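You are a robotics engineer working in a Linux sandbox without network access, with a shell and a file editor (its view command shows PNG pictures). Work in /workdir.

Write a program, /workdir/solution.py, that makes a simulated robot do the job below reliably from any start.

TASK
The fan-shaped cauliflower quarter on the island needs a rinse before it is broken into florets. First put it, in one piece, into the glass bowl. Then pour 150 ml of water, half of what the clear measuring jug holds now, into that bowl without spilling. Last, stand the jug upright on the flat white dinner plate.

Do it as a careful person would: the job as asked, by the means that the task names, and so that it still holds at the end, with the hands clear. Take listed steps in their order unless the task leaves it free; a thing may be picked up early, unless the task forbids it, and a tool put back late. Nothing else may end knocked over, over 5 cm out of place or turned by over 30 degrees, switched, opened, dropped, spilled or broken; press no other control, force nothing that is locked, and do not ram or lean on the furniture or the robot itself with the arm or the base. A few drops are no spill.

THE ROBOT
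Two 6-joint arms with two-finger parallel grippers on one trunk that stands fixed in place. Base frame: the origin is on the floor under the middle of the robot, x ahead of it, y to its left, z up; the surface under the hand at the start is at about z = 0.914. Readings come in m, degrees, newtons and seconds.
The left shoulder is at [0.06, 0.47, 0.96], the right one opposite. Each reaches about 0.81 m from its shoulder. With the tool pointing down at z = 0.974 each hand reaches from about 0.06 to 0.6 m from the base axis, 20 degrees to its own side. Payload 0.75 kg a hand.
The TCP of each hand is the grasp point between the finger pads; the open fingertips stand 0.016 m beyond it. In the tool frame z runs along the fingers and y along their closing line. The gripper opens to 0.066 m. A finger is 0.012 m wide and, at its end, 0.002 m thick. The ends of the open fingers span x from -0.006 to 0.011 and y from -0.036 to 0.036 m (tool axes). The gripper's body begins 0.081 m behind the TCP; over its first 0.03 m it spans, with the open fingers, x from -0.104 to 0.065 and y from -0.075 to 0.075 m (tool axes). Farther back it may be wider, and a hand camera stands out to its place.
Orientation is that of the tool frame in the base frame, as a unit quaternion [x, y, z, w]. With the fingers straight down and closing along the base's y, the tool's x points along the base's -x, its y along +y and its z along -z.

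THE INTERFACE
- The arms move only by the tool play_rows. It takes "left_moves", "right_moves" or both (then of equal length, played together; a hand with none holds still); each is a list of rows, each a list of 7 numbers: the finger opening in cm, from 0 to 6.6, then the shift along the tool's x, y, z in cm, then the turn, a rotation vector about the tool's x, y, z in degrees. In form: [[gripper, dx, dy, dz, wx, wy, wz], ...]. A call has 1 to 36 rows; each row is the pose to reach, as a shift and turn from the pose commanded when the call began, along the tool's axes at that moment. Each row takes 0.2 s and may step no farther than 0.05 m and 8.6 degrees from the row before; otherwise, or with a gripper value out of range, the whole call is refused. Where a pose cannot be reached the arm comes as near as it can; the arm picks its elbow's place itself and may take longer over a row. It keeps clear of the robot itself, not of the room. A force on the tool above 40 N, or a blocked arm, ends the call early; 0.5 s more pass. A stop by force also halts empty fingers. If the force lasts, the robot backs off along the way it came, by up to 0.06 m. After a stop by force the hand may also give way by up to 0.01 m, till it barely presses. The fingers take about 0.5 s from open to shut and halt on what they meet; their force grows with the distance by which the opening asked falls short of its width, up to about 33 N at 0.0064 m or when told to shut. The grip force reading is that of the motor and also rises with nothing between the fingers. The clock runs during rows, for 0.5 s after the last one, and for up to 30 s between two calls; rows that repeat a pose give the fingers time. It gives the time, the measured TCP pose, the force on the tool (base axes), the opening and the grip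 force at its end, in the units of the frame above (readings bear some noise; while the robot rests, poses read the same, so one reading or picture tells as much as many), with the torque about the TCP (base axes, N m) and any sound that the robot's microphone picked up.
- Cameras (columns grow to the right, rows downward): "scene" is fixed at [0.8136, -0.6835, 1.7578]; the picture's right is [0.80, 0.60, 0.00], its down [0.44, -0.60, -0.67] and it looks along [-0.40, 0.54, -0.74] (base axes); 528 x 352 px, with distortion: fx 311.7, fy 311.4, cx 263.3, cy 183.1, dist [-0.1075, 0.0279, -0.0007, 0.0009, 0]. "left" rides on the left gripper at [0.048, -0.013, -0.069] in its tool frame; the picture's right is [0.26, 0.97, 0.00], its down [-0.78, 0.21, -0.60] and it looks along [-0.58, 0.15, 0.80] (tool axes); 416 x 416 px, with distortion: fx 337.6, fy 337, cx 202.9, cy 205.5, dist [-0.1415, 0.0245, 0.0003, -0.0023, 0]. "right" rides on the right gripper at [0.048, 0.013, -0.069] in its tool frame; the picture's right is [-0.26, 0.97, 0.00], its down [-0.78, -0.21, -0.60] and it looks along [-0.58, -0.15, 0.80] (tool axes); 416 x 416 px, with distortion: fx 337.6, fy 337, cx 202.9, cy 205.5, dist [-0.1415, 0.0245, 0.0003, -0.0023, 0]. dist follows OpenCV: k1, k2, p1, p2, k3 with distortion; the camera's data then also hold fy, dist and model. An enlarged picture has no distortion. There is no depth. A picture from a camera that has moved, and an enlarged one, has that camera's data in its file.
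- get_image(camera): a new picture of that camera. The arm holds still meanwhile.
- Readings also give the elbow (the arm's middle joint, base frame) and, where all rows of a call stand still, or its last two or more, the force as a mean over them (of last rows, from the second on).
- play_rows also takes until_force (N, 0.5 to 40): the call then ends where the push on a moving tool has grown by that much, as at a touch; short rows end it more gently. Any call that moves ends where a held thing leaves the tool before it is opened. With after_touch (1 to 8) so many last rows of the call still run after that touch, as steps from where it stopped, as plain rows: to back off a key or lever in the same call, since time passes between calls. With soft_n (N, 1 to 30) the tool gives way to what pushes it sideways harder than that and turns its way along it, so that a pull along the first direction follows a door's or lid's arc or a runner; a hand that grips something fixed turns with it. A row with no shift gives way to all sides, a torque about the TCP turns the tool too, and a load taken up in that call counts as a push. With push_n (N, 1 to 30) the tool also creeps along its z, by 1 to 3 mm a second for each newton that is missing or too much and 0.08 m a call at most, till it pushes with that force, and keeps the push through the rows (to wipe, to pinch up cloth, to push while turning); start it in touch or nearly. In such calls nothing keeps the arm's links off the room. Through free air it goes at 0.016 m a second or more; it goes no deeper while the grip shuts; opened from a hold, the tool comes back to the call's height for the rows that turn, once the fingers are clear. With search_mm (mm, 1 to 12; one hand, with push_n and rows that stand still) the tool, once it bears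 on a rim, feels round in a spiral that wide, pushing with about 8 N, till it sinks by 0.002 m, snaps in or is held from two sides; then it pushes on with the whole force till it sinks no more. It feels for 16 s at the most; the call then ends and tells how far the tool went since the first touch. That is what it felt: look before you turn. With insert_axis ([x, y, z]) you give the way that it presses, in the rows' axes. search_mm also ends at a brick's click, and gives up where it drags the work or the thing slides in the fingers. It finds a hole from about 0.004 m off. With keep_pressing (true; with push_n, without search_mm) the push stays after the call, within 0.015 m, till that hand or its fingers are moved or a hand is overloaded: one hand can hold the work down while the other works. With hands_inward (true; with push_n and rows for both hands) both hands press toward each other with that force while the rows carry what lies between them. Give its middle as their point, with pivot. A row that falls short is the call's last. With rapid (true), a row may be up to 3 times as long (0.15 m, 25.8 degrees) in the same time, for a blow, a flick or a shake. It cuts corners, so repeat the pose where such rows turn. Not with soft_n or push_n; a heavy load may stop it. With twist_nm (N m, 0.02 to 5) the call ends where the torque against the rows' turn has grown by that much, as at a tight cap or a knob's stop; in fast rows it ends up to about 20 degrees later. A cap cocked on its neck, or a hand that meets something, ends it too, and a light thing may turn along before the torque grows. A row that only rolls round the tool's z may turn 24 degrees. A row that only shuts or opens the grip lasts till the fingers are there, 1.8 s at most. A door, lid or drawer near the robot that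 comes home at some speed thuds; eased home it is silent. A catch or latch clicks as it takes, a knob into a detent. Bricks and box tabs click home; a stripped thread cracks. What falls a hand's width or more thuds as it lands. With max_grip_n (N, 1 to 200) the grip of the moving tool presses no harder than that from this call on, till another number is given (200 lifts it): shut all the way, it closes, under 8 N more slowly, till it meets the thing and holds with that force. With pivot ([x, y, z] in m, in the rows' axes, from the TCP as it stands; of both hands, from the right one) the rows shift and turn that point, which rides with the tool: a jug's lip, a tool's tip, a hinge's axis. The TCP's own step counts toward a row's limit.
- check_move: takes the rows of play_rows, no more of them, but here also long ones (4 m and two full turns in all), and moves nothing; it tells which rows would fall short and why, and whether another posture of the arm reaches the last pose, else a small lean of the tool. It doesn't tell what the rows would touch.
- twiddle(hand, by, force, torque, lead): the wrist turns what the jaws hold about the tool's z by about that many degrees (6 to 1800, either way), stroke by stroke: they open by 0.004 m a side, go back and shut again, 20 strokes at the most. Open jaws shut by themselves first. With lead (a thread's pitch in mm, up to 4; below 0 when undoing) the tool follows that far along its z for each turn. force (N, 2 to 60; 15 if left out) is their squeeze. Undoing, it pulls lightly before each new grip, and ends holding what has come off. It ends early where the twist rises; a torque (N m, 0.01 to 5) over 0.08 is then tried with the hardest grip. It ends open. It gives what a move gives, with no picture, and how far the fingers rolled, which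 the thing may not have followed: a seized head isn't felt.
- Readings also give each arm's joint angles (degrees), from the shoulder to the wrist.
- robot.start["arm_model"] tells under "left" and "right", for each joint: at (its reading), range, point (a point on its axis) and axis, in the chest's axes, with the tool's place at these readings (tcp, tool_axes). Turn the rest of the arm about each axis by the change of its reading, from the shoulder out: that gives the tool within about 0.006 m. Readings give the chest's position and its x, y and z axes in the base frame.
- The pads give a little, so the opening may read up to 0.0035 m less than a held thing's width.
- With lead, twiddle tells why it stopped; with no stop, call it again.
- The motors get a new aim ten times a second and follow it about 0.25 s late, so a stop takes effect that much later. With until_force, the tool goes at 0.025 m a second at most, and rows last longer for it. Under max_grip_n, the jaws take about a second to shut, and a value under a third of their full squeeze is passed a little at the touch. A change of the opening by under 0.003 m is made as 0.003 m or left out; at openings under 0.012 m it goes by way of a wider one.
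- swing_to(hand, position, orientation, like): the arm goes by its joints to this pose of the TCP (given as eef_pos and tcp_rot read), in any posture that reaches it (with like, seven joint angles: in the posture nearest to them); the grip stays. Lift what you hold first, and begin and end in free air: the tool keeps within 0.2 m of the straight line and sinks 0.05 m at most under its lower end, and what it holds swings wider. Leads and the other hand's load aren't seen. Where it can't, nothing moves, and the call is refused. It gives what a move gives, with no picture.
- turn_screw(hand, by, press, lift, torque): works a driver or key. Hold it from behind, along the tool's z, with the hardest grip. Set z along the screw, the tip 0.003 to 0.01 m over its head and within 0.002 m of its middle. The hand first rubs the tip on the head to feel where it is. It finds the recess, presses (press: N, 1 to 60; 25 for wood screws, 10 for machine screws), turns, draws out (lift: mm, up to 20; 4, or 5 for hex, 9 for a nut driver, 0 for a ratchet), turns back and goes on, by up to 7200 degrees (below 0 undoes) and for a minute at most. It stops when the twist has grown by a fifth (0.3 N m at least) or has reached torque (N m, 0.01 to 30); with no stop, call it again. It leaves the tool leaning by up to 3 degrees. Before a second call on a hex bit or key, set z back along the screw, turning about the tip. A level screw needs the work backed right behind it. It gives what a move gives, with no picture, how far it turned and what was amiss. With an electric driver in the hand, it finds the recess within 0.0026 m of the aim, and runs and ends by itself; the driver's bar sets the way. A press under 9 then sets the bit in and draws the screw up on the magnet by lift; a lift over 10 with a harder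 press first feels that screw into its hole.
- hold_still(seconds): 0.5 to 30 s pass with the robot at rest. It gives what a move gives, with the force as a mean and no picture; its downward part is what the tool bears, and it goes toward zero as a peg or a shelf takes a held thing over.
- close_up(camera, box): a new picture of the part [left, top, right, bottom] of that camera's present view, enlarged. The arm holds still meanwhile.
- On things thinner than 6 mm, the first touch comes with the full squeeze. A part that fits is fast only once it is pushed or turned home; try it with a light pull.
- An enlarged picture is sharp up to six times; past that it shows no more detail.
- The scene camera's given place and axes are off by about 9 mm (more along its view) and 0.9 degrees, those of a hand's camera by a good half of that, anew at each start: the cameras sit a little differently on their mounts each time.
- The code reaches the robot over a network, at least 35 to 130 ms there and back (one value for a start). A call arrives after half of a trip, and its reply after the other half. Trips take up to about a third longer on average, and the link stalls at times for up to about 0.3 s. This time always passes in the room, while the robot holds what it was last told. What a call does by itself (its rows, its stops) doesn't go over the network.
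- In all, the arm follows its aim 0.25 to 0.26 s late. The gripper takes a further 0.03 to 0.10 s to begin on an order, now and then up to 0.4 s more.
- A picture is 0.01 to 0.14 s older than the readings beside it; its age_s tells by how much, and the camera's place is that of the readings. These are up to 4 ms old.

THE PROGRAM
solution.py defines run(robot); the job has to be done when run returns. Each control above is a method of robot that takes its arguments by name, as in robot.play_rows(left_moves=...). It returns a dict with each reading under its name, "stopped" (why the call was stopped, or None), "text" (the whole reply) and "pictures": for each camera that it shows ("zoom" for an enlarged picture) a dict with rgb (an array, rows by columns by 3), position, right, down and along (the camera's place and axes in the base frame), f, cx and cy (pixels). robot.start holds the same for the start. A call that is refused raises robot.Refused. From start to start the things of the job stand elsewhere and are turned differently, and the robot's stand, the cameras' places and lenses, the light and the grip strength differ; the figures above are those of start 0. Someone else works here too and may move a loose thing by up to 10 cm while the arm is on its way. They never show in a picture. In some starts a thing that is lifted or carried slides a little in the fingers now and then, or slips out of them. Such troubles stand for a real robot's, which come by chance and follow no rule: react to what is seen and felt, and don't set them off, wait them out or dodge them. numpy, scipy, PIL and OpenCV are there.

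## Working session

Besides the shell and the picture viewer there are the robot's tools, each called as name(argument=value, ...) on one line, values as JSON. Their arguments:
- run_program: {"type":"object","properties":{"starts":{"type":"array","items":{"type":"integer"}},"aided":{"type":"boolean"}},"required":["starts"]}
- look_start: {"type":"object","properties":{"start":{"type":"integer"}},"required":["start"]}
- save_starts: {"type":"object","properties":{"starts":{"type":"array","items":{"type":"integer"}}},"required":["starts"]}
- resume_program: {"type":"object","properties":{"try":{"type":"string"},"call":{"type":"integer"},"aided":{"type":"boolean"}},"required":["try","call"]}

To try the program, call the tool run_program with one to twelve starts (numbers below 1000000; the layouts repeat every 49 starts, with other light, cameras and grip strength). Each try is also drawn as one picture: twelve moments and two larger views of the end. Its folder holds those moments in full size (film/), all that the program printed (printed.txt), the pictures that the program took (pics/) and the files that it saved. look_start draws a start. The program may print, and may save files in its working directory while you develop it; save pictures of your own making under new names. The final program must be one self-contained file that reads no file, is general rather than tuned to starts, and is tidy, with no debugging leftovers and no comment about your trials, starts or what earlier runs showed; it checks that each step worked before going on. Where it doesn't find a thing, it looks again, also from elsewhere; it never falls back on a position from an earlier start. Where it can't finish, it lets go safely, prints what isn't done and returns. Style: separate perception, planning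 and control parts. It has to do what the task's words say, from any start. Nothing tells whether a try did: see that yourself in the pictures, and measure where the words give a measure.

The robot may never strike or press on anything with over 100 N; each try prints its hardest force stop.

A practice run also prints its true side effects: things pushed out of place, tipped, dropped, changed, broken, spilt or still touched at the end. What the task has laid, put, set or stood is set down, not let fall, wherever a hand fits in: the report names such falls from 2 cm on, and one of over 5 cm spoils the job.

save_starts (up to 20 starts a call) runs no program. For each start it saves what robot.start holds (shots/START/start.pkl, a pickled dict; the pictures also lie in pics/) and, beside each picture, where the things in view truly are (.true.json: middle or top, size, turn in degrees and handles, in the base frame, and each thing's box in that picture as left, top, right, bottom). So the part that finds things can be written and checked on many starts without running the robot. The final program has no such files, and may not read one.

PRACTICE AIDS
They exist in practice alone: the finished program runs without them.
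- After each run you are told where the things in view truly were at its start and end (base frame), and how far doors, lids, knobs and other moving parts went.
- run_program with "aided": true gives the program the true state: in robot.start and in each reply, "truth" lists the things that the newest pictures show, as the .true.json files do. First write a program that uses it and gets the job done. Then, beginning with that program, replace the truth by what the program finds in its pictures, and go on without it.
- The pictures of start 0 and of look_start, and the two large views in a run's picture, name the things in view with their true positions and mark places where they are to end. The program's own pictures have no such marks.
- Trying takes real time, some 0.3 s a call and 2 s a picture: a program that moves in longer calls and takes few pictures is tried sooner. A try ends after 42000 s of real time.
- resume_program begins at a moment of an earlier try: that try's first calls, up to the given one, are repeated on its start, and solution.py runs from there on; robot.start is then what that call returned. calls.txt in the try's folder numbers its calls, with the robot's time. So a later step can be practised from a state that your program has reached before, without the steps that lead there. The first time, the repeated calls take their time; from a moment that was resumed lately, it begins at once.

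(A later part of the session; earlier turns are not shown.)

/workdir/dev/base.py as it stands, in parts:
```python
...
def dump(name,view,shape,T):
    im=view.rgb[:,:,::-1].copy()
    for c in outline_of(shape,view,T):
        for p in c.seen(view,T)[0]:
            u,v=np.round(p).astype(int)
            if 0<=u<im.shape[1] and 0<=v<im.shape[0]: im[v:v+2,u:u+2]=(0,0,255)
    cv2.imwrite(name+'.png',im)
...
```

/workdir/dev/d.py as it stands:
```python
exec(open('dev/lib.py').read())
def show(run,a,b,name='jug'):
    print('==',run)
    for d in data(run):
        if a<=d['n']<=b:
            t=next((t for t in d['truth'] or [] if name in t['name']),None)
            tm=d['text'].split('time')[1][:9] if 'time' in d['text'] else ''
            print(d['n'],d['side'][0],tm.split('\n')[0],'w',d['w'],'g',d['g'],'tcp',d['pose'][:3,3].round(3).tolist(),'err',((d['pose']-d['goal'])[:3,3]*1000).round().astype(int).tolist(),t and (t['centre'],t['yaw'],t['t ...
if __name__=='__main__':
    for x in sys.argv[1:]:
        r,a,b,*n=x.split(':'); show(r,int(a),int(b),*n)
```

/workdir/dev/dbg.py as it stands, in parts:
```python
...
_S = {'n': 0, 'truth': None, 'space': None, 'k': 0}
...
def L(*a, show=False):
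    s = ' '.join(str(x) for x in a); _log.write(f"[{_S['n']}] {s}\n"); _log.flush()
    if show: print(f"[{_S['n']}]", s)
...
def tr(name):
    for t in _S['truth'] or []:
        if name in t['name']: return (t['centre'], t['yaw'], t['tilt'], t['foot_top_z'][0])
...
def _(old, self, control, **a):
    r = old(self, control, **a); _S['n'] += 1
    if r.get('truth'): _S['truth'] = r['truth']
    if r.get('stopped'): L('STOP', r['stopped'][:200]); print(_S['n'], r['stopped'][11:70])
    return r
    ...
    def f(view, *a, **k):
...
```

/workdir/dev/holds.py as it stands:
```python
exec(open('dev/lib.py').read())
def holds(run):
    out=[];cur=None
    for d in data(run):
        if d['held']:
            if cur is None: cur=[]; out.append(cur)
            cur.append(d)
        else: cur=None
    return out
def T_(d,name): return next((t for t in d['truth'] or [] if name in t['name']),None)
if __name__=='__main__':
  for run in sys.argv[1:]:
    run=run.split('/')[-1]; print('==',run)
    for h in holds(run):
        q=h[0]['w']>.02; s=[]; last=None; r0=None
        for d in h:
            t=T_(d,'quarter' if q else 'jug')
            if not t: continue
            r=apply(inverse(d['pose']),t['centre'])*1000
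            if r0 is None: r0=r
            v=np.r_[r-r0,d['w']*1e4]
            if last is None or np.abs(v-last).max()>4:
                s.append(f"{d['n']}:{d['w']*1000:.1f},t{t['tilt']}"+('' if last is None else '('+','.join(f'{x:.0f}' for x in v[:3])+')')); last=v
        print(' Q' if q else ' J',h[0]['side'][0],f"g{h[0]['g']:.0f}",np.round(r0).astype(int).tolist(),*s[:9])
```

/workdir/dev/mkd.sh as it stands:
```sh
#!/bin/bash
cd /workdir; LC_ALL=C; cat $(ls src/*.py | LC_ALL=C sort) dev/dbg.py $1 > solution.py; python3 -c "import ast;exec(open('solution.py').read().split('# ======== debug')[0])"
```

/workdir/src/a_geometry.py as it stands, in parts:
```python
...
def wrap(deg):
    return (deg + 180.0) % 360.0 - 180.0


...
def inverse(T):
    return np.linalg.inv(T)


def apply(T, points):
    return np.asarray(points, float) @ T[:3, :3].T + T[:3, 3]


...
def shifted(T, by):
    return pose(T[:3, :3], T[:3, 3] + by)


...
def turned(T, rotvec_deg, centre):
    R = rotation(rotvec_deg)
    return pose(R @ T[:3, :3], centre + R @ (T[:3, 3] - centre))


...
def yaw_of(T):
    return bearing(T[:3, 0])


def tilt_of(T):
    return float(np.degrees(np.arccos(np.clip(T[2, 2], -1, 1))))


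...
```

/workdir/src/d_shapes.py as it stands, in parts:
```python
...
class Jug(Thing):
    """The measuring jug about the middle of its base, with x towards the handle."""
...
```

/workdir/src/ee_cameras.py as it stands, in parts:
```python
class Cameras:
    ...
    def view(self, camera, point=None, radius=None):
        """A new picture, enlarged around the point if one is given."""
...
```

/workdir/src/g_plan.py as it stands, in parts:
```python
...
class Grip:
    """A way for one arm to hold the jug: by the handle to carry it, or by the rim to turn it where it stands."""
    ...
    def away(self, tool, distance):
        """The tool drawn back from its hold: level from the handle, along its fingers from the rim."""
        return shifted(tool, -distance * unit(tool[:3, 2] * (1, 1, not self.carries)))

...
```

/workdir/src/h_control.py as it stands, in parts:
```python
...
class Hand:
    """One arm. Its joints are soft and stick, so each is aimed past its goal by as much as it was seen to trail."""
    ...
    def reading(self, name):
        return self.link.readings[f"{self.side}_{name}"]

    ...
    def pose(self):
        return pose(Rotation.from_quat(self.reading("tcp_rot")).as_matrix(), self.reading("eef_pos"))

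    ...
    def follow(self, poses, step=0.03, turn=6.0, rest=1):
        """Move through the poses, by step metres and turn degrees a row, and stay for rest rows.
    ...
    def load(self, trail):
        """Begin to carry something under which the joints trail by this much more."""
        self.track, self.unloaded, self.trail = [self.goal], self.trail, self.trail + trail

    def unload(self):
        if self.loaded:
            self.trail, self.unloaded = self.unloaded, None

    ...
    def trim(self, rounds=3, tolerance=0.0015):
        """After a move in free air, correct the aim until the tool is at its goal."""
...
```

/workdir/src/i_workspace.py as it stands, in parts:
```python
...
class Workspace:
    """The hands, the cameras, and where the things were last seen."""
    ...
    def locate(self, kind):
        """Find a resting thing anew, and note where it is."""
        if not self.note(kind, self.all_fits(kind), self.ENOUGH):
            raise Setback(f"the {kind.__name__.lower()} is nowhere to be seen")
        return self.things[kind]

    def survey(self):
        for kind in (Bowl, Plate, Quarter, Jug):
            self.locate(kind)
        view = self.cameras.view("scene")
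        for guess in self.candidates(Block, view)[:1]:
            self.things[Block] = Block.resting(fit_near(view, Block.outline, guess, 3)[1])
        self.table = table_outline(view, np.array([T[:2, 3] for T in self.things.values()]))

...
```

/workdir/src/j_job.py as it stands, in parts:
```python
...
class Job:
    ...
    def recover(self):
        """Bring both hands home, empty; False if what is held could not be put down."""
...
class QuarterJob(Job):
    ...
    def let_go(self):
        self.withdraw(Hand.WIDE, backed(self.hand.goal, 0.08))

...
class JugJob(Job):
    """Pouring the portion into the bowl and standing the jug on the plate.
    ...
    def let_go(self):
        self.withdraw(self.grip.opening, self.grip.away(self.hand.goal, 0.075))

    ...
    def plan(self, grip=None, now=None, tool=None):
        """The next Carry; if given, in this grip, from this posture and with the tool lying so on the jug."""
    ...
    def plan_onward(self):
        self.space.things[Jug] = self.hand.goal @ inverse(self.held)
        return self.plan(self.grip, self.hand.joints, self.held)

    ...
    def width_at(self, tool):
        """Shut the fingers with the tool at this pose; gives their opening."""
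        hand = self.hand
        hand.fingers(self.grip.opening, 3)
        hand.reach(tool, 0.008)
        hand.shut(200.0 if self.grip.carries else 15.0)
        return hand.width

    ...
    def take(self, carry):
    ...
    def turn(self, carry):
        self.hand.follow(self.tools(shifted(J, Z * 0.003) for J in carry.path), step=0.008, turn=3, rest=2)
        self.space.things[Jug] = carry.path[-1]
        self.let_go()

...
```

resume_program(try="036_start58", call=145, aided=true)

```text
start 58: the program ran to its end; ended at 442 s after 88 calls; force stops 8, the hardest at 40 N; side effects: jug tipped; jug is still touched; jug does not stay where it was left; picture: runs/044_start58/film.png
truly, at the start (base frame, m): cored cauliflower quarter middle [0.556, 0.331, 0.976], turned -90.0 degrees; glass bowl middle [0.464, 0.129, 0.961], turned 102.0 degrees; measuring jug middle [0.504, -0.098, 0.986], turned -172.0 degrees; dinner plate middle [0.424, -0.335, 0.926], turned 93.0 degrees; cauliflower floret middle [0.53, 0.381, 0.968], turned -90.0 degrees; cauliflower floret middle [0.515, 0.356, 0.947], turned -90.0 degrees; cauliflower floret middle [0.519, 0.316, 0.943], turned -90.0 degrees; cauliflower floret middle [0.56, 0.366, 0.947], turned -90.0 degrees; cauliflower floret middle [0.537, 0.297, 0.954], turned -90.0 degrees; cauliflower floret middle [0.575, 0.329, 0.942], turned -90.0 degrees; cauliflower floret middle [0.585, 0.313, 0.968], turned -90.0 degrees
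truly, at the end (base frame, m): cored cauliflower quarter middle [0.477, 0.123, 0.97], turned -95.0 degrees; glass bowl middle [0.464, 0.129, 0.961], turned 102.0 degrees; measuring jug middle [0.417, -0.092, 1.023], turned -145.0 degrees; dinner plate middle [0.424, -0.335, 0.926], turned 93.0 degrees; cauliflower floret middle [0.428, 0.14, 0.992], turned -95.0 degrees; cauliflower floret middle [0.453, 0.147, 1.016], turned -95.0 degrees; cauliflower floret middle [0.495, 0.13, 0.94], turned -95.0 degrees; cauliflower floret middle [0.465, 0.165, 0.982], turned -95.0 degrees; cauliflower floret middle [0.473, 0.153, 0.945], turned -95.0 degrees
30 0.085 0.012 3 7.0 (0,0,0) | up:9.2 t11 y8 5,-12,-21 | T:8.7 t46 y6 -3,-8,-23 | u:8.7 t9 y4 2,-7,-18 | F16:9.8 t15 y11 6,-18,-23 | F12:9.8 t15 y11 7,-18,-24 | F9:10.1 t16 y12 8,-20,-25 | F7:10.6 t17 y13 10,-20,-25
30 0.085 0.02 3 10.1 (5,19,17) | up:10.1 t11 y6 0,7,-8 | T:9.8 t46 y2 -7,16,-18 | u:9.8 t8 y1 -2,17,-16
30 0.085 0.028 3 9.5 (4,8,8) | up:9.8 t12 y0 0,2,-14 | T:8.1 t49 y11 -2,-15,-26 | u:7.8 t9 y7 2,-15,-23 | F16:8.1 t10 y9 4,-17,-24 | F12:8.1 t10 y9 4,-17,-24 | F9:8.4 t11 y9 3,-17,-24 | F7:9.5 t15 y11 6,-21,-28
80 row 31 (left hand): the force on the tool passed its limit 
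81 row 3 (left hand): the force on the tool passed its limit a
82 row 20 (left hand): the force on the tool passed its limit 
83 row 5 (left hand): the force on the tool passed its limit a
30 0.085 0.036 3 9.2 (1,10,11) | up:9.0 t9 y5 1,4,-7 | LOST:9.0 t51 y5 -3,6,-12
85 row 11 (left hand): the force on the tool passed its limit 
86 row 4 (left hand): the force on the tool passed its limit a
87 row 9 (left hand): the force on the tool passed its limit a
88 row 11 (left hand): the force on the tool passed its limit 
ts limit at 40 N (the readings are from after the stop); the commanded pose is now the measured one
```

```bash
cd /workdir; cut -c1-100 runs/039_start54/printed.txt | grep -v "^step" | head -30; python3 dev/d.py 036_start54:93:98 036_start50:296:300 036_start63:126:131 036_start57:178:183; grep -i "left the tool" runs/036_start5[04]/log.txt | head -3 | cut -c1-120; grep -l "left the tool" runs/0[0-3]*/log.txt runs/0[0-3]*/printed.txt 2>/dev/null | cut -d/ -f2 | sort -u | tr '\n' ' '
```

```text
125.70 z1.033 w9.7 g33 [30,80,41] y3 t0 f0.914
126.40 z1.050 w9.6 g33 [33,80,40] y5 t4 f0.92
128.70 z1.062 w9.6 g33 [32,80,40] y5 t2 f0.939
134.70 z1.083 w9.6 g33 [33,80,40] y5 t0 f0.965
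136.70 z1.091 w9.6 g33 [33,78,40] y6 t0 f0.974
== 036_start54
93 r : 120.6 w 0.0283 g 0.0 tcp [0.433, -0.104, 1.005] err [-1, 1, 1] ([0.349, -0.101, 0.986], 3.0, 0, 0.914) 
94 r : 121.8 w 0.0283 g 0.1 tcp [0.433, -0.105, 1.006] err [-1, 0, 1] ([0.349, -0.101, 0.986], 3.0, 0, 0.914) 
95 r : 123.3 w 0.0283 g 0.0 tcp [0.433, -0.106, 1.032] err [-1, -1, -1] ([0.349, -0.101, 0.986], 3.0, 0, 0.914) 
96 r : 125.7 w 0.0097 g 33.0 tcp [0.433, -0.106, 1.033] err [-1, -1, 0] ([0.35, -0.101, 0.987], 3.0, 0, 0.914) 
97 r : 128.6 w 0.0 g 23.7 tcp [0.432, -0.107, 1.111] err [-4, -2, 11] ([0.421, -0.083, 0.986], 27.0, 0, 0.914) STOP
98 r : 130.4 w 0.0279 g 0.0 tcp [0.432, -0.107, 1.111] err [0, 0, 0] ([0.421, -0.083, 0.986], 27.0, 0, 0.914) 
== 036_start50
296 r : 414.9 w 0.0281 g 0.0 tcp [0.353, -0.028, 1.017] err [-1, 0, -1] ([0.41, 0.019, 0.986], -158.0, 0, 0.914) 
297 r : 416.4 w 0.0281 g 0.1 tcp [0.355, -0.027, 1.047] err [1, 1, 1] ([0.41, 0.019, 0.986], -158.0, 0, 0.914) 
298 r : 418.8 w 0.0096 g 26.8 tcp [0.355, -0.027, 1.048] err [1, 0, 2] ([0.412, 0.02, 0.987], -157.0, 0, 0.914) 
299 r : 421.2 w 0.0 g 20.3 tcp [0.347, -0.03, 1.107] err [-5, -1, -6] ([0.362, 0.013, 0.986], -178.0, 0, 0.914) STOP
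300 r : 422.9 w 0.0281 g 0.1 tcp [0.346, -0.03, 1.107] err [0, 0, 0] ([0.362, 0.013, 0.986], -178.0, 0, 0.914) 
== 036_start63
126 l : 209.2 w 0.0099 g 22.6 tcp [0.391, -0.112, 1.092] err [1, -1, 2] ([0.462, -0.07, 1.055], -144.0, 2, 0.98) 
127 l : 210.2 w 0.0099 g 23.0 tcp [0.39, -0.112, 1.088] err [-1, -1, -1] ([0.46, -0.071, 1.051], -145.0, 3, 0.975) 
129 l : 212.7 w 0.0099 g 22.3 tcp [0.39, -0.112, 1.086] err [-1, 0, -4] ([0.458, -0.069, 1.046], -144.0, 4, 0.967) 
130 l : 219.4 w 0.0 g 17.8 tcp [0.414, -0.044, 1.08] err [0, -1, 3] ([0.47, -0.04, 0.987], -111.0, 1, 0.912) STOP
131 l : 221.1 w 0.0281 g 0.0 tcp [0.415, -0.043, 1.079] err [0, 1, 0] ([0.472, -0.04, 0.986], -110.0, 0, 0.914) 
== 036_start57
179 l : 265.8 w 0.0095 g 32.3 tcp [0.242, -0.08, 1.086] err [0, 1, 0] ([0.309, -0.006, 1.045], -127.0, 6, 0.965) 
180 l : 269.9 w 0.0084 g 32.5 tcp [0.342, 0.02, 1.196] err [2, 1, -5] ([0.37, 0.035, 1.1], -130.0, 49, 0.98) 
181 l : 270.9 w 0.0084 g 33.2 tcp [0.339, 0.018, 1.201] err [-1, 0, 0] ([0.365, 0.031, 1.104], -130.0, 50, 0.984) 
182 l : 275.3 w 0.0 g 26.2 tcp [0.367, 0.049, 1.225] err [-5, -2, 8] ([0.302, 0.071, 0.12], -43.0, 139, 0.002) STOP
183 l : 277.1 w 0.028 g 0.0 tcp [0.367, 0.049, 1.224] err [0, 1, -1] ([0.305, 0.259, 0.063], 17.0, 86, -0.041) 
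runs/036_start50/log.txt:[299] STOP stopped in row 7 (right hand): the held thing left the tool; the commanded pose is n
runs/036_start50/log.txt:[299] lift SETBACK stopped in row 7 (right hand): the held thing left the tool; the commanded p
runs/036_start50/log.txt:[299] step SETBACK stopped in row 7 (right hand): the held thing left the tool; the commanded p
010_start2 010_start5 011_start12 011_start3 011_start4 011_start5 012_start26 012_start3 012_start4 012_start40 012_start5 012_start7 013_start12 013_start29 013_start3 013_start4 013_start40 016_start12 016_start26 016_start29 016_start4 016_start40 016_start5 016_start7 017_start5 020_start4 027_start4 031_start47 036_start50 036_start54 036_start57 036_start58 036_start63 037_start54 038_start58 
```

```bash
cd /workdir; ls runs/037_start54/film runs/038_start58/film runs/042_start58/film | tr '\n' ' '; python3 - <<'E'
exec(open('dev/lib.py').read())
fs=sorted(glob.glob('runs/037_start54/film/*.png')); ims=[cv2.imread(f) for f in fs]; print([i.shape for i in ims][:13])
E
python3 dev/d.py 037_start54:0:20
```

```text
runs/037_start54/film: 00_0s.png 01_12s.png 02_25s.png 03_37s.png 04_49s.png 05_65s.png 06_70s.png 07_82s.png 08_93s.png 09_106s.png 10_118s.png 11_132s.png  runs/038_start58/film: 00_0s.png 01_16s.png 02_28s.png 03_45s.png 04_65s.png 05_87s.png 06_100s.png 07_122s.png 08_145s.png 09_170s.png 10_190s.png 11_215s.png  runs/042_start58/film: 00_199s.png 01_201s.png 02_201s.png 03_212s.png 04_212s.png 05_224s.png 06_224s.png 07_237s.png 08_237s.png 09_252s.png 10_252s.png 11_252s.png [(400, 640, 3), (400, 640, 3), (400, 640, 3), (400, 640, 3), (400, 640, 3), (400, 640, 3), (400, 640, 3), (400, 640, 3), (400, 640, 3), (400, 640, 3), (400, 640, 3), (400, 640, 3)]
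== 037_start54
2 r : 126.5 w 0.0096 g 33.1 tcp [0.433, -0.106, 1.05] err [-1, -1, 10] ([0.353, -0.104, 0.999], 6.0, 4, 0.92) 
4 r : 127.3 w 0.0096 g 33.5 tcp [0.433, -0.106, 1.052] err [-1, -1, 5] ([0.353, -0.104, 1.002], 6.0, 3, 0.924) 
6 r : 128.1 w 0.0096 g 32.9 tcp [0.435, -0.105, 1.056] err [0, 0, 1] ([0.353, -0.103, 1.007], 6.0, 3, 0.93) 
8 r : 128.9 w 0.0096 g 32.6 tcp [0.435, -0.105, 1.063] err [1, 0, 1] ([0.354, -0.103, 1.015], 6.0, 2, 0.938) 
10 r : 129.7 w 0.0144 g 28.9 tcp [0.436, -0.106, 1.072] err [1, 0, 2] ([0.365, -0.108, 1.005], 11.0, 16, 0.907) 
12 r : 130.6 w 0.0096 g 33.2 tcp [0.436, -0.105, 1.076] err [1, 0, -1] ([0.355, -0.108, 1.025], 10.0, 7, 0.942) 
14 r : 131.8 w 0.0 g 24.8 tcp [0.436, -0.105, 1.087] err [1, 0, 3] ([0.387, -0.092, 0.986], 35.0, 0, 0.914) STOP
```

View /workdir/runs/037_start54/film.png

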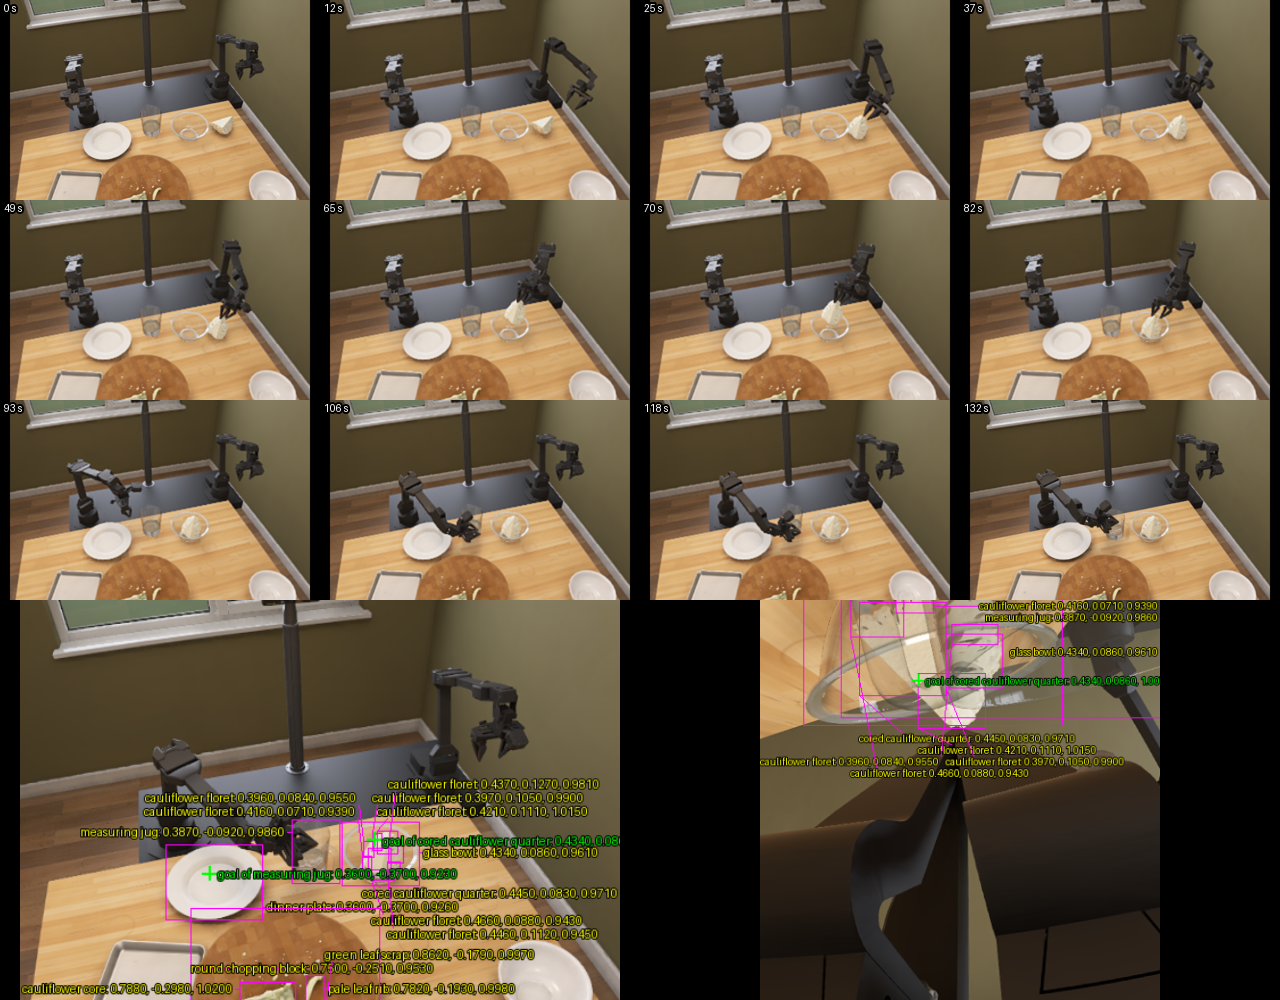

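```bash
cd /workdir
cat > dev/x11.py <<'E'
def run(robot):
    _S['truth'] = robot.start.get('truth')
    try: _exp(robot)
    except Exception: L(_tb.format_exc()); print(_tb.format_exc()[-200:])
VARIANTS=[('low',30,.082,3,0),('tilt',30,.082,3,28),('base',30,.1,6,0)]; CYCLES=14
def _exp(robot):
    sp=Workspace(robot); sp.survey()
    for name,pitch,z,splay,pre in VARIANTS:
        Grip.PITCH,Grip.SPLAY,Grip.ON_HANDLE,Grip.FEELING_DROP=pitch,splay,np.array([Jug.HANDLE,0,z]),z-.072
        job=JugJob(sp)
        for _ in range(6):
            try:
                job.last_rest=sp.locate(Jug); job.take(job.plan())
                if job.grip.carries: break
                job.turn(job.plan_onward())
            except Setback as e: print('sb',str(e)[:30]); job.recover()
        else: return
        h,J,G=job.hand,job.last_rest,job.held; out=[f'{name} {h.side[0]} g{h.reading("grip_force"):.0f} w{h.width*1000:.1f}']; last=[None]; r0=[None]
        sp.cameras.view(h.side)
        def note(tag='',force=False):
            t=tr('jug'); E=h.pose@inverse(G); r=(apply(inverse(E),t[0])-(.012,0,.072))*1000
            if r0[0] is None: r0[0]=r
            v=np.r_[r/4,h.width*2000]
            if force or (last[0] is not None and np.abs(v-last[0]).max()>1): out.append(f"{tag}:{h.width*1000:.1f} t{t[2]} "+','.join(f'{x:.0f}' for x in r-r0[0])); last[0]=v
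        def at(a,dz,dy=0.,yaw=0.): 
            T=turned(J,-J[:3,1]*a,apply(J,(-Jug.FOOT,0,0))); T=shifted(T,Z*dz+J[:3,1]*dy); return turned(T,Z*yaw,T[:3,3])@G
        note()
        try:
            h.load(Hand.JUG_TRAIL)
            if pre: h.follow([at(a,.002) for a in np.arange(2,pre+1,2)],step=.007)
            h.follow([at(pre or -4,.04)],step=.007,rest=2); h.trim(1); note('up',True)
            for c in range(CYCLES):
                for dz,dy,yaw in ((.055,0,0),(.055,.015,5),(.04,-.015,-5),(.04,0,0)):
                    h.follow([at(pre or -4,dz,dy,yaw)],step=.008,turn=3,rest=0); note(c)
            note('end',True); h.follow([at(pre or -4,.008)],step=.005,rest=0)
            if pre: h.follow([at(a,.004) for a in np.arange(pre,-1,-2)],step=.007)
            h.unload(); h.follow([at(0,-.004)],step=.004,turn=1,rest=3); job.let_go()
        except Setback as e: note('LOST' if h.width<.003 else str(e)[:30],True); job.recover()
        print(' | '.join(out if len(out)<9 else out[:6]+[f'..{len(out)}']+out[-2:]))
        if tr('jug')[2]>20: return
E
dev/mkd.sh dev/x11.py
```

```text
(no output)
```

run_program(starts=[50,54,57,58,63], aided=true)

```text
start 50: the program ran to its end; ended at 530 s after 341 calls; force stops 0; side effects: none; picture: runs/045_start50/film.png
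truly, at the start (base frame, m): cored cauliflower quarter middle [0.556, 0.431, 0.976], turned -90.0 degrees; glass bowl middle [0.401, 0.256, 0.961], turned -180.0 degrees; measuring jug middle [0.437, 0.038, 0.986], turned 81.0 degrees; dinner plate middle [0.424, -0.236, 0.926], turned -85.0 degrees; cauliflower leaf middle [0.519, 0.385, 0.943], turned -90.0 degrees; cauliflower floret middle [0.537, 0.397, 0.954], turned -90.0 degrees; cauliflower floret middle [0.519, 0.416, 0.943], turned -90.0 degrees; cauliflower floret middle [0.515, 0.456, 0.947], turned -90.0 degrees; cauliflower floret middle [0.53, 0.481, 0.968], turned -90.0 degrees; cauliflower floret middle [0.585, 0.413, 0.968], turned -90.0 degrees
truly, at the end (base frame, m): cored cauliflower quarter middle [0.556, 0.431, 0.976], turned -90.0 degrees; glass bowl middle [0.401, 0.256, 0.961], turned -180.0 degrees; measuring jug middle [0.434, 0.04, 0.986], turned 140.0 degrees; dinner plate middle [0.424, -0.236, 0.926], turned -85.0 degrees; cauliflower floret middle [0.537, 0.397, 0.954], turned -90.0 degrees; cauliflower floret middle [0.519, 0.416, 0.943], turned -90.0 degrees; cauliflower floret middle [0.515, 0.456, 0.947], turned -90.0 degrees; cauliflower floret middle [0.53, 0.481, 0.968], turned -90.0 degrees; cauliflower floret middle [0.585, 0.413, 0.968], turned -90.0 degrees
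low r g27 w9.6 | up:9.6 t2 -1,1,-0 | 2:10.1 t3 -2,5,-6 | 11:9.9 t5 -2,4,-10 | end:9.9 t4 -1,5,-9
tilt r g27 w9.6 | up:9.6 t30 -7,1,-17 | 4:9.6 t31 -8,0,-22 | 8:9.6 t32 -9,-1,-28 | end:9.6 t32 -7,-1,-27
base r g27 w9.6 | up:9.6 t1 -0,0,-1 | 3:9.9 t1 -0,3,-5 | 4:9.9 t0 -0,4,-1 | 4:9.9 t3 1,5,-7 | 10:9.9 t6 -0,6,-12 | ..13 | 13:9.9 t8 -0,5,-13 | end:9.9 t6 1,5,-11

start 54: the program ran to its end; ended at 488 s after 327 calls; force stops 0; side effects: none; picture: runs/045_start54/film.png
truly, at the start (base frame, m): cored cauliflower quarter middle [0.456, 0.281, 0.976], turned -90.0 degrees; glass bowl middle [0.434, 0.086, 0.961], turned 96.0 degrees; measuring jug middle [0.356, -0.109, 0.986], turned 2.0 degrees; dinner plate middle [0.36, -0.37, 0.926], turned -90.0 degrees; cauliflower floret middle [0.43, 0.331, 0.968], turned -90.0 degrees; cauliflower floret middle [0.415, 0.306, 0.947], turned -90.0 degrees; cauliflower floret middle [0.46, 0.316, 0.947], turned -90.0 degrees; cauliflower floret middle [0.437, 0.247, 0.954], turned -90.0 degrees; cauliflower floret middle [0.475, 0.279, 0.942], turned -90.0 degrees; cauliflower floret middle [0.485, 0.263, 0.968], turned -90.0 degrees
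truly, at the end (base frame, m): cored cauliflower quarter middle [0.456, 0.281, 0.976], turned -90.0 degrees; glass bowl middle [0.434, 0.086, 0.961], turned 96.0 degrees; measuring jug middle [0.36, -0.14, 0.986], turned 159.0 degrees; dinner plate middle [0.36, -0.37, 0.926], turned -90.0 degrees; cauliflower floret middle [0.43, 0.331, 0.968], turned -90.0 degrees; cauliflower floret middle [0.415, 0.306, 0.947], turned -90.0 degrees; cauliflower floret middle [0.46, 0.316, 0.947], turned -90.0 degrees; cauliflower floret middle [0.437, 0.247, 0.954], turned -90.0 degrees; cauliflower floret middle [0.475, 0.279, 0.942], turned -90.0 degrees; cauliflower floret middle [0.485, 0.263, 0.968], turned -90.0 degrees
low r g33 w9.7 | up:9.4 t2 1,-1,-5 | 7:9.6 t6 2,-5,-12 | end:9.4 t8 3,-8,-14
tilt r g33 w9.5 | up:9.5 t32 -1,2,-6 | 0:9.6 t33 -1,2,-11 | 2:9.6 t32 0,1,-16 | 3:9.7 t32 -0,0,-21 | 6:9.6 t33 0,0,-25 | ..9 | 11:9.5 t35 2,2,-34 | end:9.4 t36 2,2,-35
base r g34 w10.4 | up:9.5 t2 3,8,-3 | 6:9.6 t9 4,10,-7 | 12:9.7 t11 3,6,-8 | end:9.6 t11 3,5,-9

start 57: the program ran to its end; ended at 316 s after 195 calls; force stops 0; side effects: jug tipped; spilled 293 ml or g; something was spilt; picture: runs/045_start57/film.png
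truly, at the start (base frame, m): cored cauliflower quarter middle [0.606, 0.331, 0.976], turned -90.0 degrees; glass bowl middle [0.559, 0.165, 0.961], turned -90.0 degrees; measuring jug middle [0.501, -0.061, 0.986], turned 98.0 degrees; dinner plate middle [0.51, -0.32, 0.926], turned -90.0 degrees; cauliflower floret middle [0.58, 0.381, 0.968], turned -90.0 degrees; cauliflower floret middle [0.565, 0.356, 0.947], turned -90.0 degrees; cauliflower floret middle [0.569, 0.316, 0.943], turned -90.0 degrees; cauliflower leaf middle [0.569, 0.285, 0.943], turned -90.0 degrees; cauliflower floret middle [0.587, 0.297, 0.954], turned -90.0 degrees; cauliflower floret middle [0.635, 0.313, 0.968], turned -90.0 degrees
truly, at the end (base frame, m): cored cauliflower quarter middle [0.606, 0.331, 0.976], turned -90.0 degrees; glass bowl middle [0.56, 0.165, 0.961], turned -90.0 degrees; measuring jug middle [0.575, 0.007, 0.976], turned 78.0 degrees; dinner plate middle [0.51, -0.32, 0.926], turned -90.0 degrees; cauliflower floret middle [0.58, 0.381, 0.968], turned -90.0 degrees; cauliflower floret middle [0.565, 0.356, 0.947], turned -90.0 degrees; cauliflower floret middle [0.569, 0.316, 0.943], turned -90.0 degrees; cauliflower leaf middle [0.569, 0.285, 0.943], turned -90.0 degrees; cauliflower floret middle [0.587, 0.297, 0.954], turned -90.0 degrees; cauliflower floret middle [0.635, 0.313, 0.968], turned -90.0 degrees
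low r g33 w9.5 | up:9.5 t1 -0,-2,-2 | 3:9.8 t3 -0,-1,-8 | end:9.8 t2 1,-2,-8
189 row 4 (right hand): the held thing left the tool; the comma
tilt r g33 w9.2 | up:9.2 t35 -3,-7,-10 | 2:8.7 t39 -1,-14,-19 | LOST:0.0 t88 5,-74,-119

start 58: the program ran to its end; ended at 711 s after 301 calls; force stops 0; side effects: none; picture: runs/045_start58/film.png
truly, at the start (base frame, m): cored cauliflower quarter middle [0.556, 0.331, 0.976], turned -90.0 degrees; glass bowl middle [0.464, 0.129, 0.961], turned 102.0 degrees; measuring jug middle [0.504, -0.098, 0.986], turned -172.0 degrees; dinner plate middle [0.424, -0.335, 0.926], turned 93.0 degrees; cauliflower floret middle [0.53, 0.381, 0.968], turned -90.0 degrees; cauliflower floret middle [0.515, 0.356, 0.947], turned -90.0 degrees; cauliflower floret middle [0.519, 0.316, 0.943], turned -90.0 degrees; cauliflower floret middle [0.56, 0.366, 0.947], turned -90.0 degrees; cauliflower floret middle [0.537, 0.297, 0.954], turned -90.0 degrees; cauliflower floret middle [0.575, 0.329, 0.942], turned -90.0 degrees; cauliflower floret middle [0.585, 0.313, 0.968], turned -90.0 degrees
truly, at the end (base frame, m): cored cauliflower quarter middle [0.556, 0.331, 0.976], turned -90.0 degrees; glass bowl middle [0.464, 0.129, 0.961], turned 102.0 degrees; measuring jug middle [0.499, -0.122, 0.986], turned 150.0 degrees; dinner plate middle [0.424, -0.335, 0.926], turned 93.0 degrees; cauliflower floret middle [0.53, 0.381, 0.968], turned -90.0 degrees; cauliflower floret middle [0.515, 0.356, 0.947], turned -90.0 degrees; cauliflower floret middle [0.519, 0.316, 0.943], turned -90.0 degrees; cauliflower floret middle [0.56, 0.366, 0.947], turned -90.0 degrees; cauliflower floret middle [0.537, 0.297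, 0.954], turned -90.0 degrees; cauliflower floret middle [0.575, 0.329, 0.942], turned -90.0 degrees; cauliflower floret middle [0.585, 0.313, 0.968], turned -90.0 degrees
low r g22 w10.1 | up:10.6 t4 2,8,-10 | 5:11.8 t9 5,11,-19 | 7:12.0 t10 6,11,-25 | 8:11.5 t8 6,8,-30 | 11:10.9 t8 5,13,-30 | ..10 | 13:10.4 t5 4,8,-32 | end:10.4 t5 4,8,-32
tilt r g22 w10.1 | up:9.8 t31 7,1,-6 | 9:9.8 t31 7,1,-10 | 10:9.8 t31 7,0,-15 | 13:9.8 t32 7,-0,-20 | end:9.8 t32 8,0,-20
base r g22 w10.1 | up:10.4 t4 6,11,-9 | 2:10.1 t8 6,16,-11 | end:10.1 t11 6,16,-10

start 63: the program ran to its end; ended at 363 s after 178 calls; force stops 36, the hardest at 40 N; side effects: jug is still touched; jug does not stay where it was left; picture: runs/045_start63/film.png
truly, at the start (base frame, m): cored cauliflower quarter middle [0.606, 0.331, 0.976], turned -90.0 degrees; glass bowl middle [0.652, 0.155, 0.961], turned 0.0 degrees; measuring jug middle [0.474, -0.071, 0.986], turned -87.0 degrees; dinner plate middle [0.51, -0.32, 0.926], turned -90.0 degrees; cauliflower floret middle [0.58, 0.381, 0.968], turned -90.0 degrees; cauliflower floret middle [0.565, 0.356, 0.947], turned -90.0 degrees; cauliflower floret middle [0.569, 0.316, 0.943], turned -90.0 degrees; cauliflower floret middle [0.587, 0.297, 0.954], turned -90.0 degrees; cauliflower floret middle [0.635, 0.313, 0.968], turned -90.0 degrees
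truly, at the end (base frame, m): cored cauliflower quarter middle [0.606, 0.331, 0.976], turned -90.0 degrees; glass bowl middle [0.652, 0.155, 0.961], turned 0.0 degrees; measuring jug middle [0.49, -0.083, 1.032], turned -168.0 degrees; dinner plate middle [0.51, -0.32, 0.926], turned -90.0 degrees; cauliflower floret middle [0.587, 0.297, 0.954], turned -90.0 degrees
62 row 18 (left hand): the force on the tool passed its limit 
63 row 8 (left hand): the force on the tool passed its limit a
64 row 9 (left hand): the force on the tool passed its limit a
65 row 5 (left hand): the force on the tool passed its limit a
66 row 20 (left hand): the force on the tool passed its limit 
67 row 36 (left hand): the force on the tool passed its limit 
68 row 19 (left hand): the force on the tool passed its limit 
69 row 19 (left hand): the force on the tool passed its limit 
70 row 18 (left hand): the force on the tool passed its limit 
71 row 23 (left hand): the force on the tool passed its limit 
72 row 24 (left hand): the force on the tool passed its limit 
73 row 33 (left hand): the force on the tool passed its limit 
74 row 7 (left hand): the force on the tool passed its limit a
75 row 11 (left hand): the force on the tool passed its limit 
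76 row 12 (left hand): the force on the tool passed its limit 
77 row 16 (left hand): the force on the tool passed its limit 
low l g24 w9.9 | up:9.9 t3 1,-6,-6 | stopped in row 5 (left hand): :10.1 t7 2,-6,-7
94 row 5 (left hand): the force on the tool passed its limit a
95 row 17 (left hand): the force on the tool passed its limit 
96 row 29 (left hand): the force on the tool passed its limit 
97 row 29 (left hand): the force on the tool passed its limit 
sb stopped in row 29 (left hand):
163 row 5 (left hand): the force on the tool passed its limit a
164 row 3 (left hand): the force on the tool passed its limit a
165 row 3 (left hand): the force on the tool passed its limit a
166 row 3 (left hand): the force on the tool passed its limit a
167 row 5 (left hand): the force on the tool passed its limit a
168 row 3 (left hand): the force on the tool passed its limit a
169 row 3 (left hand): the force on the tool passed its limit a
170 row 3 (left hand): the force on the tool passed its limit a
171 row 4 (left hand): the force on the tool passed its limit a
172 row 3 (left hand): the force on the tool passed its limit a
173 row 4 (left hand): the force on the tool passed its limit a
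174 row 4 (left hand): the force on the tool passed its limit a
175 row 11 (left hand): the force on the tool passed its limit 
176 row 3 (left hand): the force on the tool passed its limit a
177 row 3 (left hand): the force on the tool passed its limit a
178 row 6 (left hand): the force on the tool passed its limit a
tilt l g23 w10.4 | up:9.9 t32 3,-6,-8 | stopped in row 3 (left hand): :9.9 t33 4,-7,-8
```

```bash
cd /workdir; cat > dev/slide.py <<'E'
exec(open('dev/holds.py').read().split("if __name__")[0])
for x in sys.argv[1:]:
    run,k=x.split(':'); h=holds(run)[int(k)]; r0=None; s=[]
    for d in h:
        t=T_(d,'jug'); r=apply(inverse(d['pose']),t['centre'])*1000
        if r0 is None: r0=r
        s.append(r-r0)
    s=np.array(s); print(x,len(s)); print(' x',*np.round(s[:,0]).astype(int)); print(' z',*np.round(s[:,2]).astype(int))
E
python3 dev/slide.py 045_start54:1 045_start58:1 045_start57:1 045_start50:1 045_start57:0
```

```text
045_start54:1 61
 x 0 -1 -2 -3 -2 2 2 1 2 2 2 1 1 2 6 5 5 7 10 9 10 10 10 9 9 9 10 9 13 13 14 12 13 14 14 13 13 14 14 13 13 13 13 13 13 18 18 22 22 23 23 22 22 23 23 23 22 23 23 25 12
 z 0 0 0 0 0 3 3 3 3 3 3 3 3 2 6 7 7 7 9 9 9 9 9 9 9 9 9 9 12 11 11 11 12 11 11 11 11 11 11 11 11 11 10 11 11 13 14 15 15 15 14 15 15 15 14 15 14 14 15 10 3
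045_start58:1 75
 x 0 3 4 3 3 4 3 3 3 3 3 3 3 4 3 4 3 4 3 4 3 3 3 4 3 4 4 4 4 4 4 4 4 4 3 3 4 4 4 4 4 4 4 4 6 7 7 7 7 7 7 7 7 9 10 11 10 11 10 10 11 10 11 11 11 11 11 11 11 11 11 15 15 16 18
 z 0 1 1 1 2 1 1 2 2 1 2 0 2 1 1 1 1 2 1 2 1 1 1 1 2 1 1 1 2 2 1 1 1 1 2 1 1 2 2 2 2 1 1 2 3 4 3 3 4 4 4 4 3 6 6 6 6 6 7 6 6 6 6 6 6 6 6 6 7 6 6 9 9 8 3
045_start57:1 31
 x 0 0 0 -1 0 1 0 0 0 1 0 5 4 6 5 5 5 7 5 5 5 6 5 5 5 6 6 6 5 57 57
 z 0 0 0 0 0 0 0 0 -1 1 0 10 11 11 10 11 11 11 11 10 11 11 11 10 10 11 10 10 10 114 116
045_start50:1 61
 x 0 -2 -2 -2 -1 -2 -2 -2 -1 -3 -1 -2 -1 -3 -2 -2 -1 -3 -1 -2 2 0 1 1 2 0 1 1 1 0 1 1 2 0 2 1 6 4 5 4 6 4 5 5 6 4 6 5 6 4 6 5 6 4 6 5 5 4 5 7 -7
 z 0 0 0 0 0 -1 -1 -1 0 -2 -1 -1 1 -2 0 -1 0 -1 -1 -1 3 2 3 3 4 1 3 3 4 2 3 3 4 2 3 3 8 5 6 6 7 5 6 6 7 5 6 6 7 5 6 6 8 5 7 6 7 5 7 6 -3
045_start57:0 59
 x 0 -1 -1 -2 0 -1 -1 -2 0 -1 0 -1 1 0 -1 -1 4 3 3 2 4 3 3 2 5 4 3 2 4 3 3 3 5 4 4 3 5 4 3 4 5 4 4 3 5 4 4 2 5 4 3 3 5 4 3 3 4 4 5
 z 0 1 0 0 0 0 0 0 0 0 0 0 1 0 -1 1 2 3 3 4 3 3 3 4 3 3 4 4 3 4 4 3 3 4 3 3 3 3 3 3 3 3 2 3 3 3 3 3 3 3 3 3 3 3 4 4 3 3 2
```

```bash
cd /workdir
grep "feel\|width\|fit" runs/045_start57/log.txt | tail -14 | cut -c1-150
cat > dev/x11.py <<'E'
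def run(robot):
    _S['truth'] = robot.start.get('truth')
    try: _exp(robot)
    except Exception: L(_tb.format_exc()); print(_tb.format_exc()[-200:])
VARIANTS=[('pad',30,.066,3,30,0),('deepT',30,.066,3,30,.02),('deep',30,.066,3,0,.02),('p45',45,.06,3,0,0.002)]; CYCLES=26
_rec=[]
def _exp(robot):
    sp=Workspace(robot); sp.survey()
    for name,pitch,z,splay,pre,extra in VARIANTS:
        Grip.PITCH,Grip.SPLAY,Grip.ON_HANDLE,Grip.FEELING_DROP=pitch,splay,np.array([Jug.HANDLE,0,z]),0
        job=JugJob(sp)
        for _ in range(6):
            try:
                job.last_rest=sp.locate(Jug); job.take(job.plan())
                if job.grip.carries: break
                job.turn(job.plan_onward())
            except Setback as e: print('sb',str(e)[:30]); job.recover()
        else: return
        h,J=job.hand,job.last_rest
        if extra: job.width_at(job.grip.away(h.goal,-extra)); job.held=inverse(J)@h.goal
        G=job.held; out=[f'{name} {h.side[0]} g{h.reading("grip_force"):.0f} w{h.width*1000:.1f}']; last=[None]; r0=[None]
        sp.cameras.view(h.side)
        def note(tag='',force=False):
            t=tr('jug'); E=h.pose@inverse(G); r=(apply(inverse(E),t[0])-(.012,0,.072))*1000*(1,np.sign(G[1,2]),1)
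            if r0[0] is None: r0[0]=r
            _rec.append((name,tag,sp.link.readings['time'],h.width,t[2]-tilt_of(E),wrap(t[1]-yaw_of(E))*np.sign(G[1,2]),r-r0[0],t)); _pk.dump(_rec,open('rec.pkl','wb'))
            if force: out.append(f"{tag}:{h.width*1000:.1f} t{t[2]} "+','.join(f'{x:.0f}' for x in r-r0[0]))
        def at(a,dz,dy=0.,yaw=0.): 
            T=turned(J,-J[:3,1]*a,apply(J,(-Jug.FOOT,0,0))); T=shifted(T,Z*dz+J[:3,1]*dy); return turned(T,Z*yaw,T[:3,3])@G
        note(); more=0.
        try:
            h.load(Hand.JUG_TRAIL)
            if pre: h.follow([at(a,.002) for a in np.arange(2,pre+1,2)],step=.007)
            h.follow([at(pre or -4,.04)],step=.007,rest=2); h.trim(1); note('up',True)
            for c in range(CYCLES):
                more=max(0,-_rec[-1][6][2]/1000-.008)
                for dz,dy,yaw in ((.055,0,0),(.055,.015,5),(.04,-.015,-5),(.04,0,0)):
                    h.follow([at(pre or -4,dz+more,dy,yaw)],step=.008,turn=3,rest=0); note(c)
            note('end',True); sp.cameras.view(h.side); h.follow([at(pre or -4,.008+more)],step=.005,rest=0)
            if pre: h.follow([at(a,.004+more) for a in np.arange(pre,-1,-2)],step=.007)
            h.unload(); h.follow([at(0,more-.004)],step=.004,turn=1,rest=3); job.let_go()
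        except Setback as e: note('LOST' if h.width<.003 else str(e)[:30],True); job.recover()
        print(' | '.join(out))
        if tr('jug')[2]>20: return
E
cat > dev/rec.py <<'E'
import pickle,sys,numpy as np,itertools
for run in sys.argv[1:]:
    R=pickle.load(open(run+'/rec.pkl','rb')); print('==',run[5:])
    for name,g in itertools.groupby(R,key=lambda r:r[0]):
        g=list(g)[1:]; s=[]; f=lambda r:f"{r[2]-g[0][2]:.0f}s w{r[3]*1e3:.1f} t{r[4]:.0f} y{r[5]:.0f} "+','.join(f'{x:.0f}' for x in r[6]).replace('-0','0')
        if not g: continue
        last=g[0]; s=[f(last)]
        for r in g[1:]:
            if np.linalg.norm(r[6]-last[6])>4.2 or abs(r[3]-last[3])>.0007: s.append(f(r)); last=r
        print(name,f'({g[-1][2]-g[0][2]:.0f}s)',' | '.join(s[:12]))
E
sed -i "s/if r.get('stopped'): L('STOP', r\['stopped'\]\[:200\]); print(_S\['n'\], r\['stopped'\]\[11:70\])/if r.get('stopped'): L('STOP', r['stopped'][:200]); 'force' in r['stopped'] or print(_S['n'], r['stopped'][11:60])/" dev/dbg.py; dev/mkd.sh dev/x11.py
```

```text
[60]   width 0.0095 ([0.504, -0.06, 0.987], 126.0, 1, 0.914)
[127]   fit 127s Jug 0.63 [0.529, -0.073, 0.905] yaw 125 tilt 0.1 d [10, 10, -9] [-0.1, -0.1, -2.1]
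[130]   fit 130r Jug 0.56 [0.509, -0.079, 0.906] yaw 125 tilt 3.5 d [-21, -6, -8] [-1.9, 2.9, -0.4]
[131]   fit 131s Jug 0.61 [0.529, -0.073, 0.906] yaw 113 tilt 0.2 d [-1, 1, -8] [-0.1, -0.1, -11.6]
[134]   fit 134r Jug 0.59 [0.515, -0.082, 0.915] yaw 125 tilt 2.4 d [1, -7, 1] [0.6, -0.8, 0.1]
[140]   width 0.009 ([0.507, -0.054, 0.987], 124.0, 0, 0.914)
[140]   feel 13 0.009 [5, 5]
[143]   width 0.0095 ([0.512, -0.051, 0.987], 124.0, 0, 0.914)
[143]   feel 18 0.0095 [11, 4]
[146]   width 0.0092 ([0.516, -0.048, 0.987], 123.0, 0, 0.914)
[146]   feel 24 0.0092 [14, 3]
[152]   width 0.0098 ([0.52, -0.045, 0.987], 120.0, 0, 0.914)
[152]   feel 27 0.0098 [19, 3]
[158]   width 0.0092 ([0.52, -0.045, 0.987], 120.0, 0, 0.914)
```

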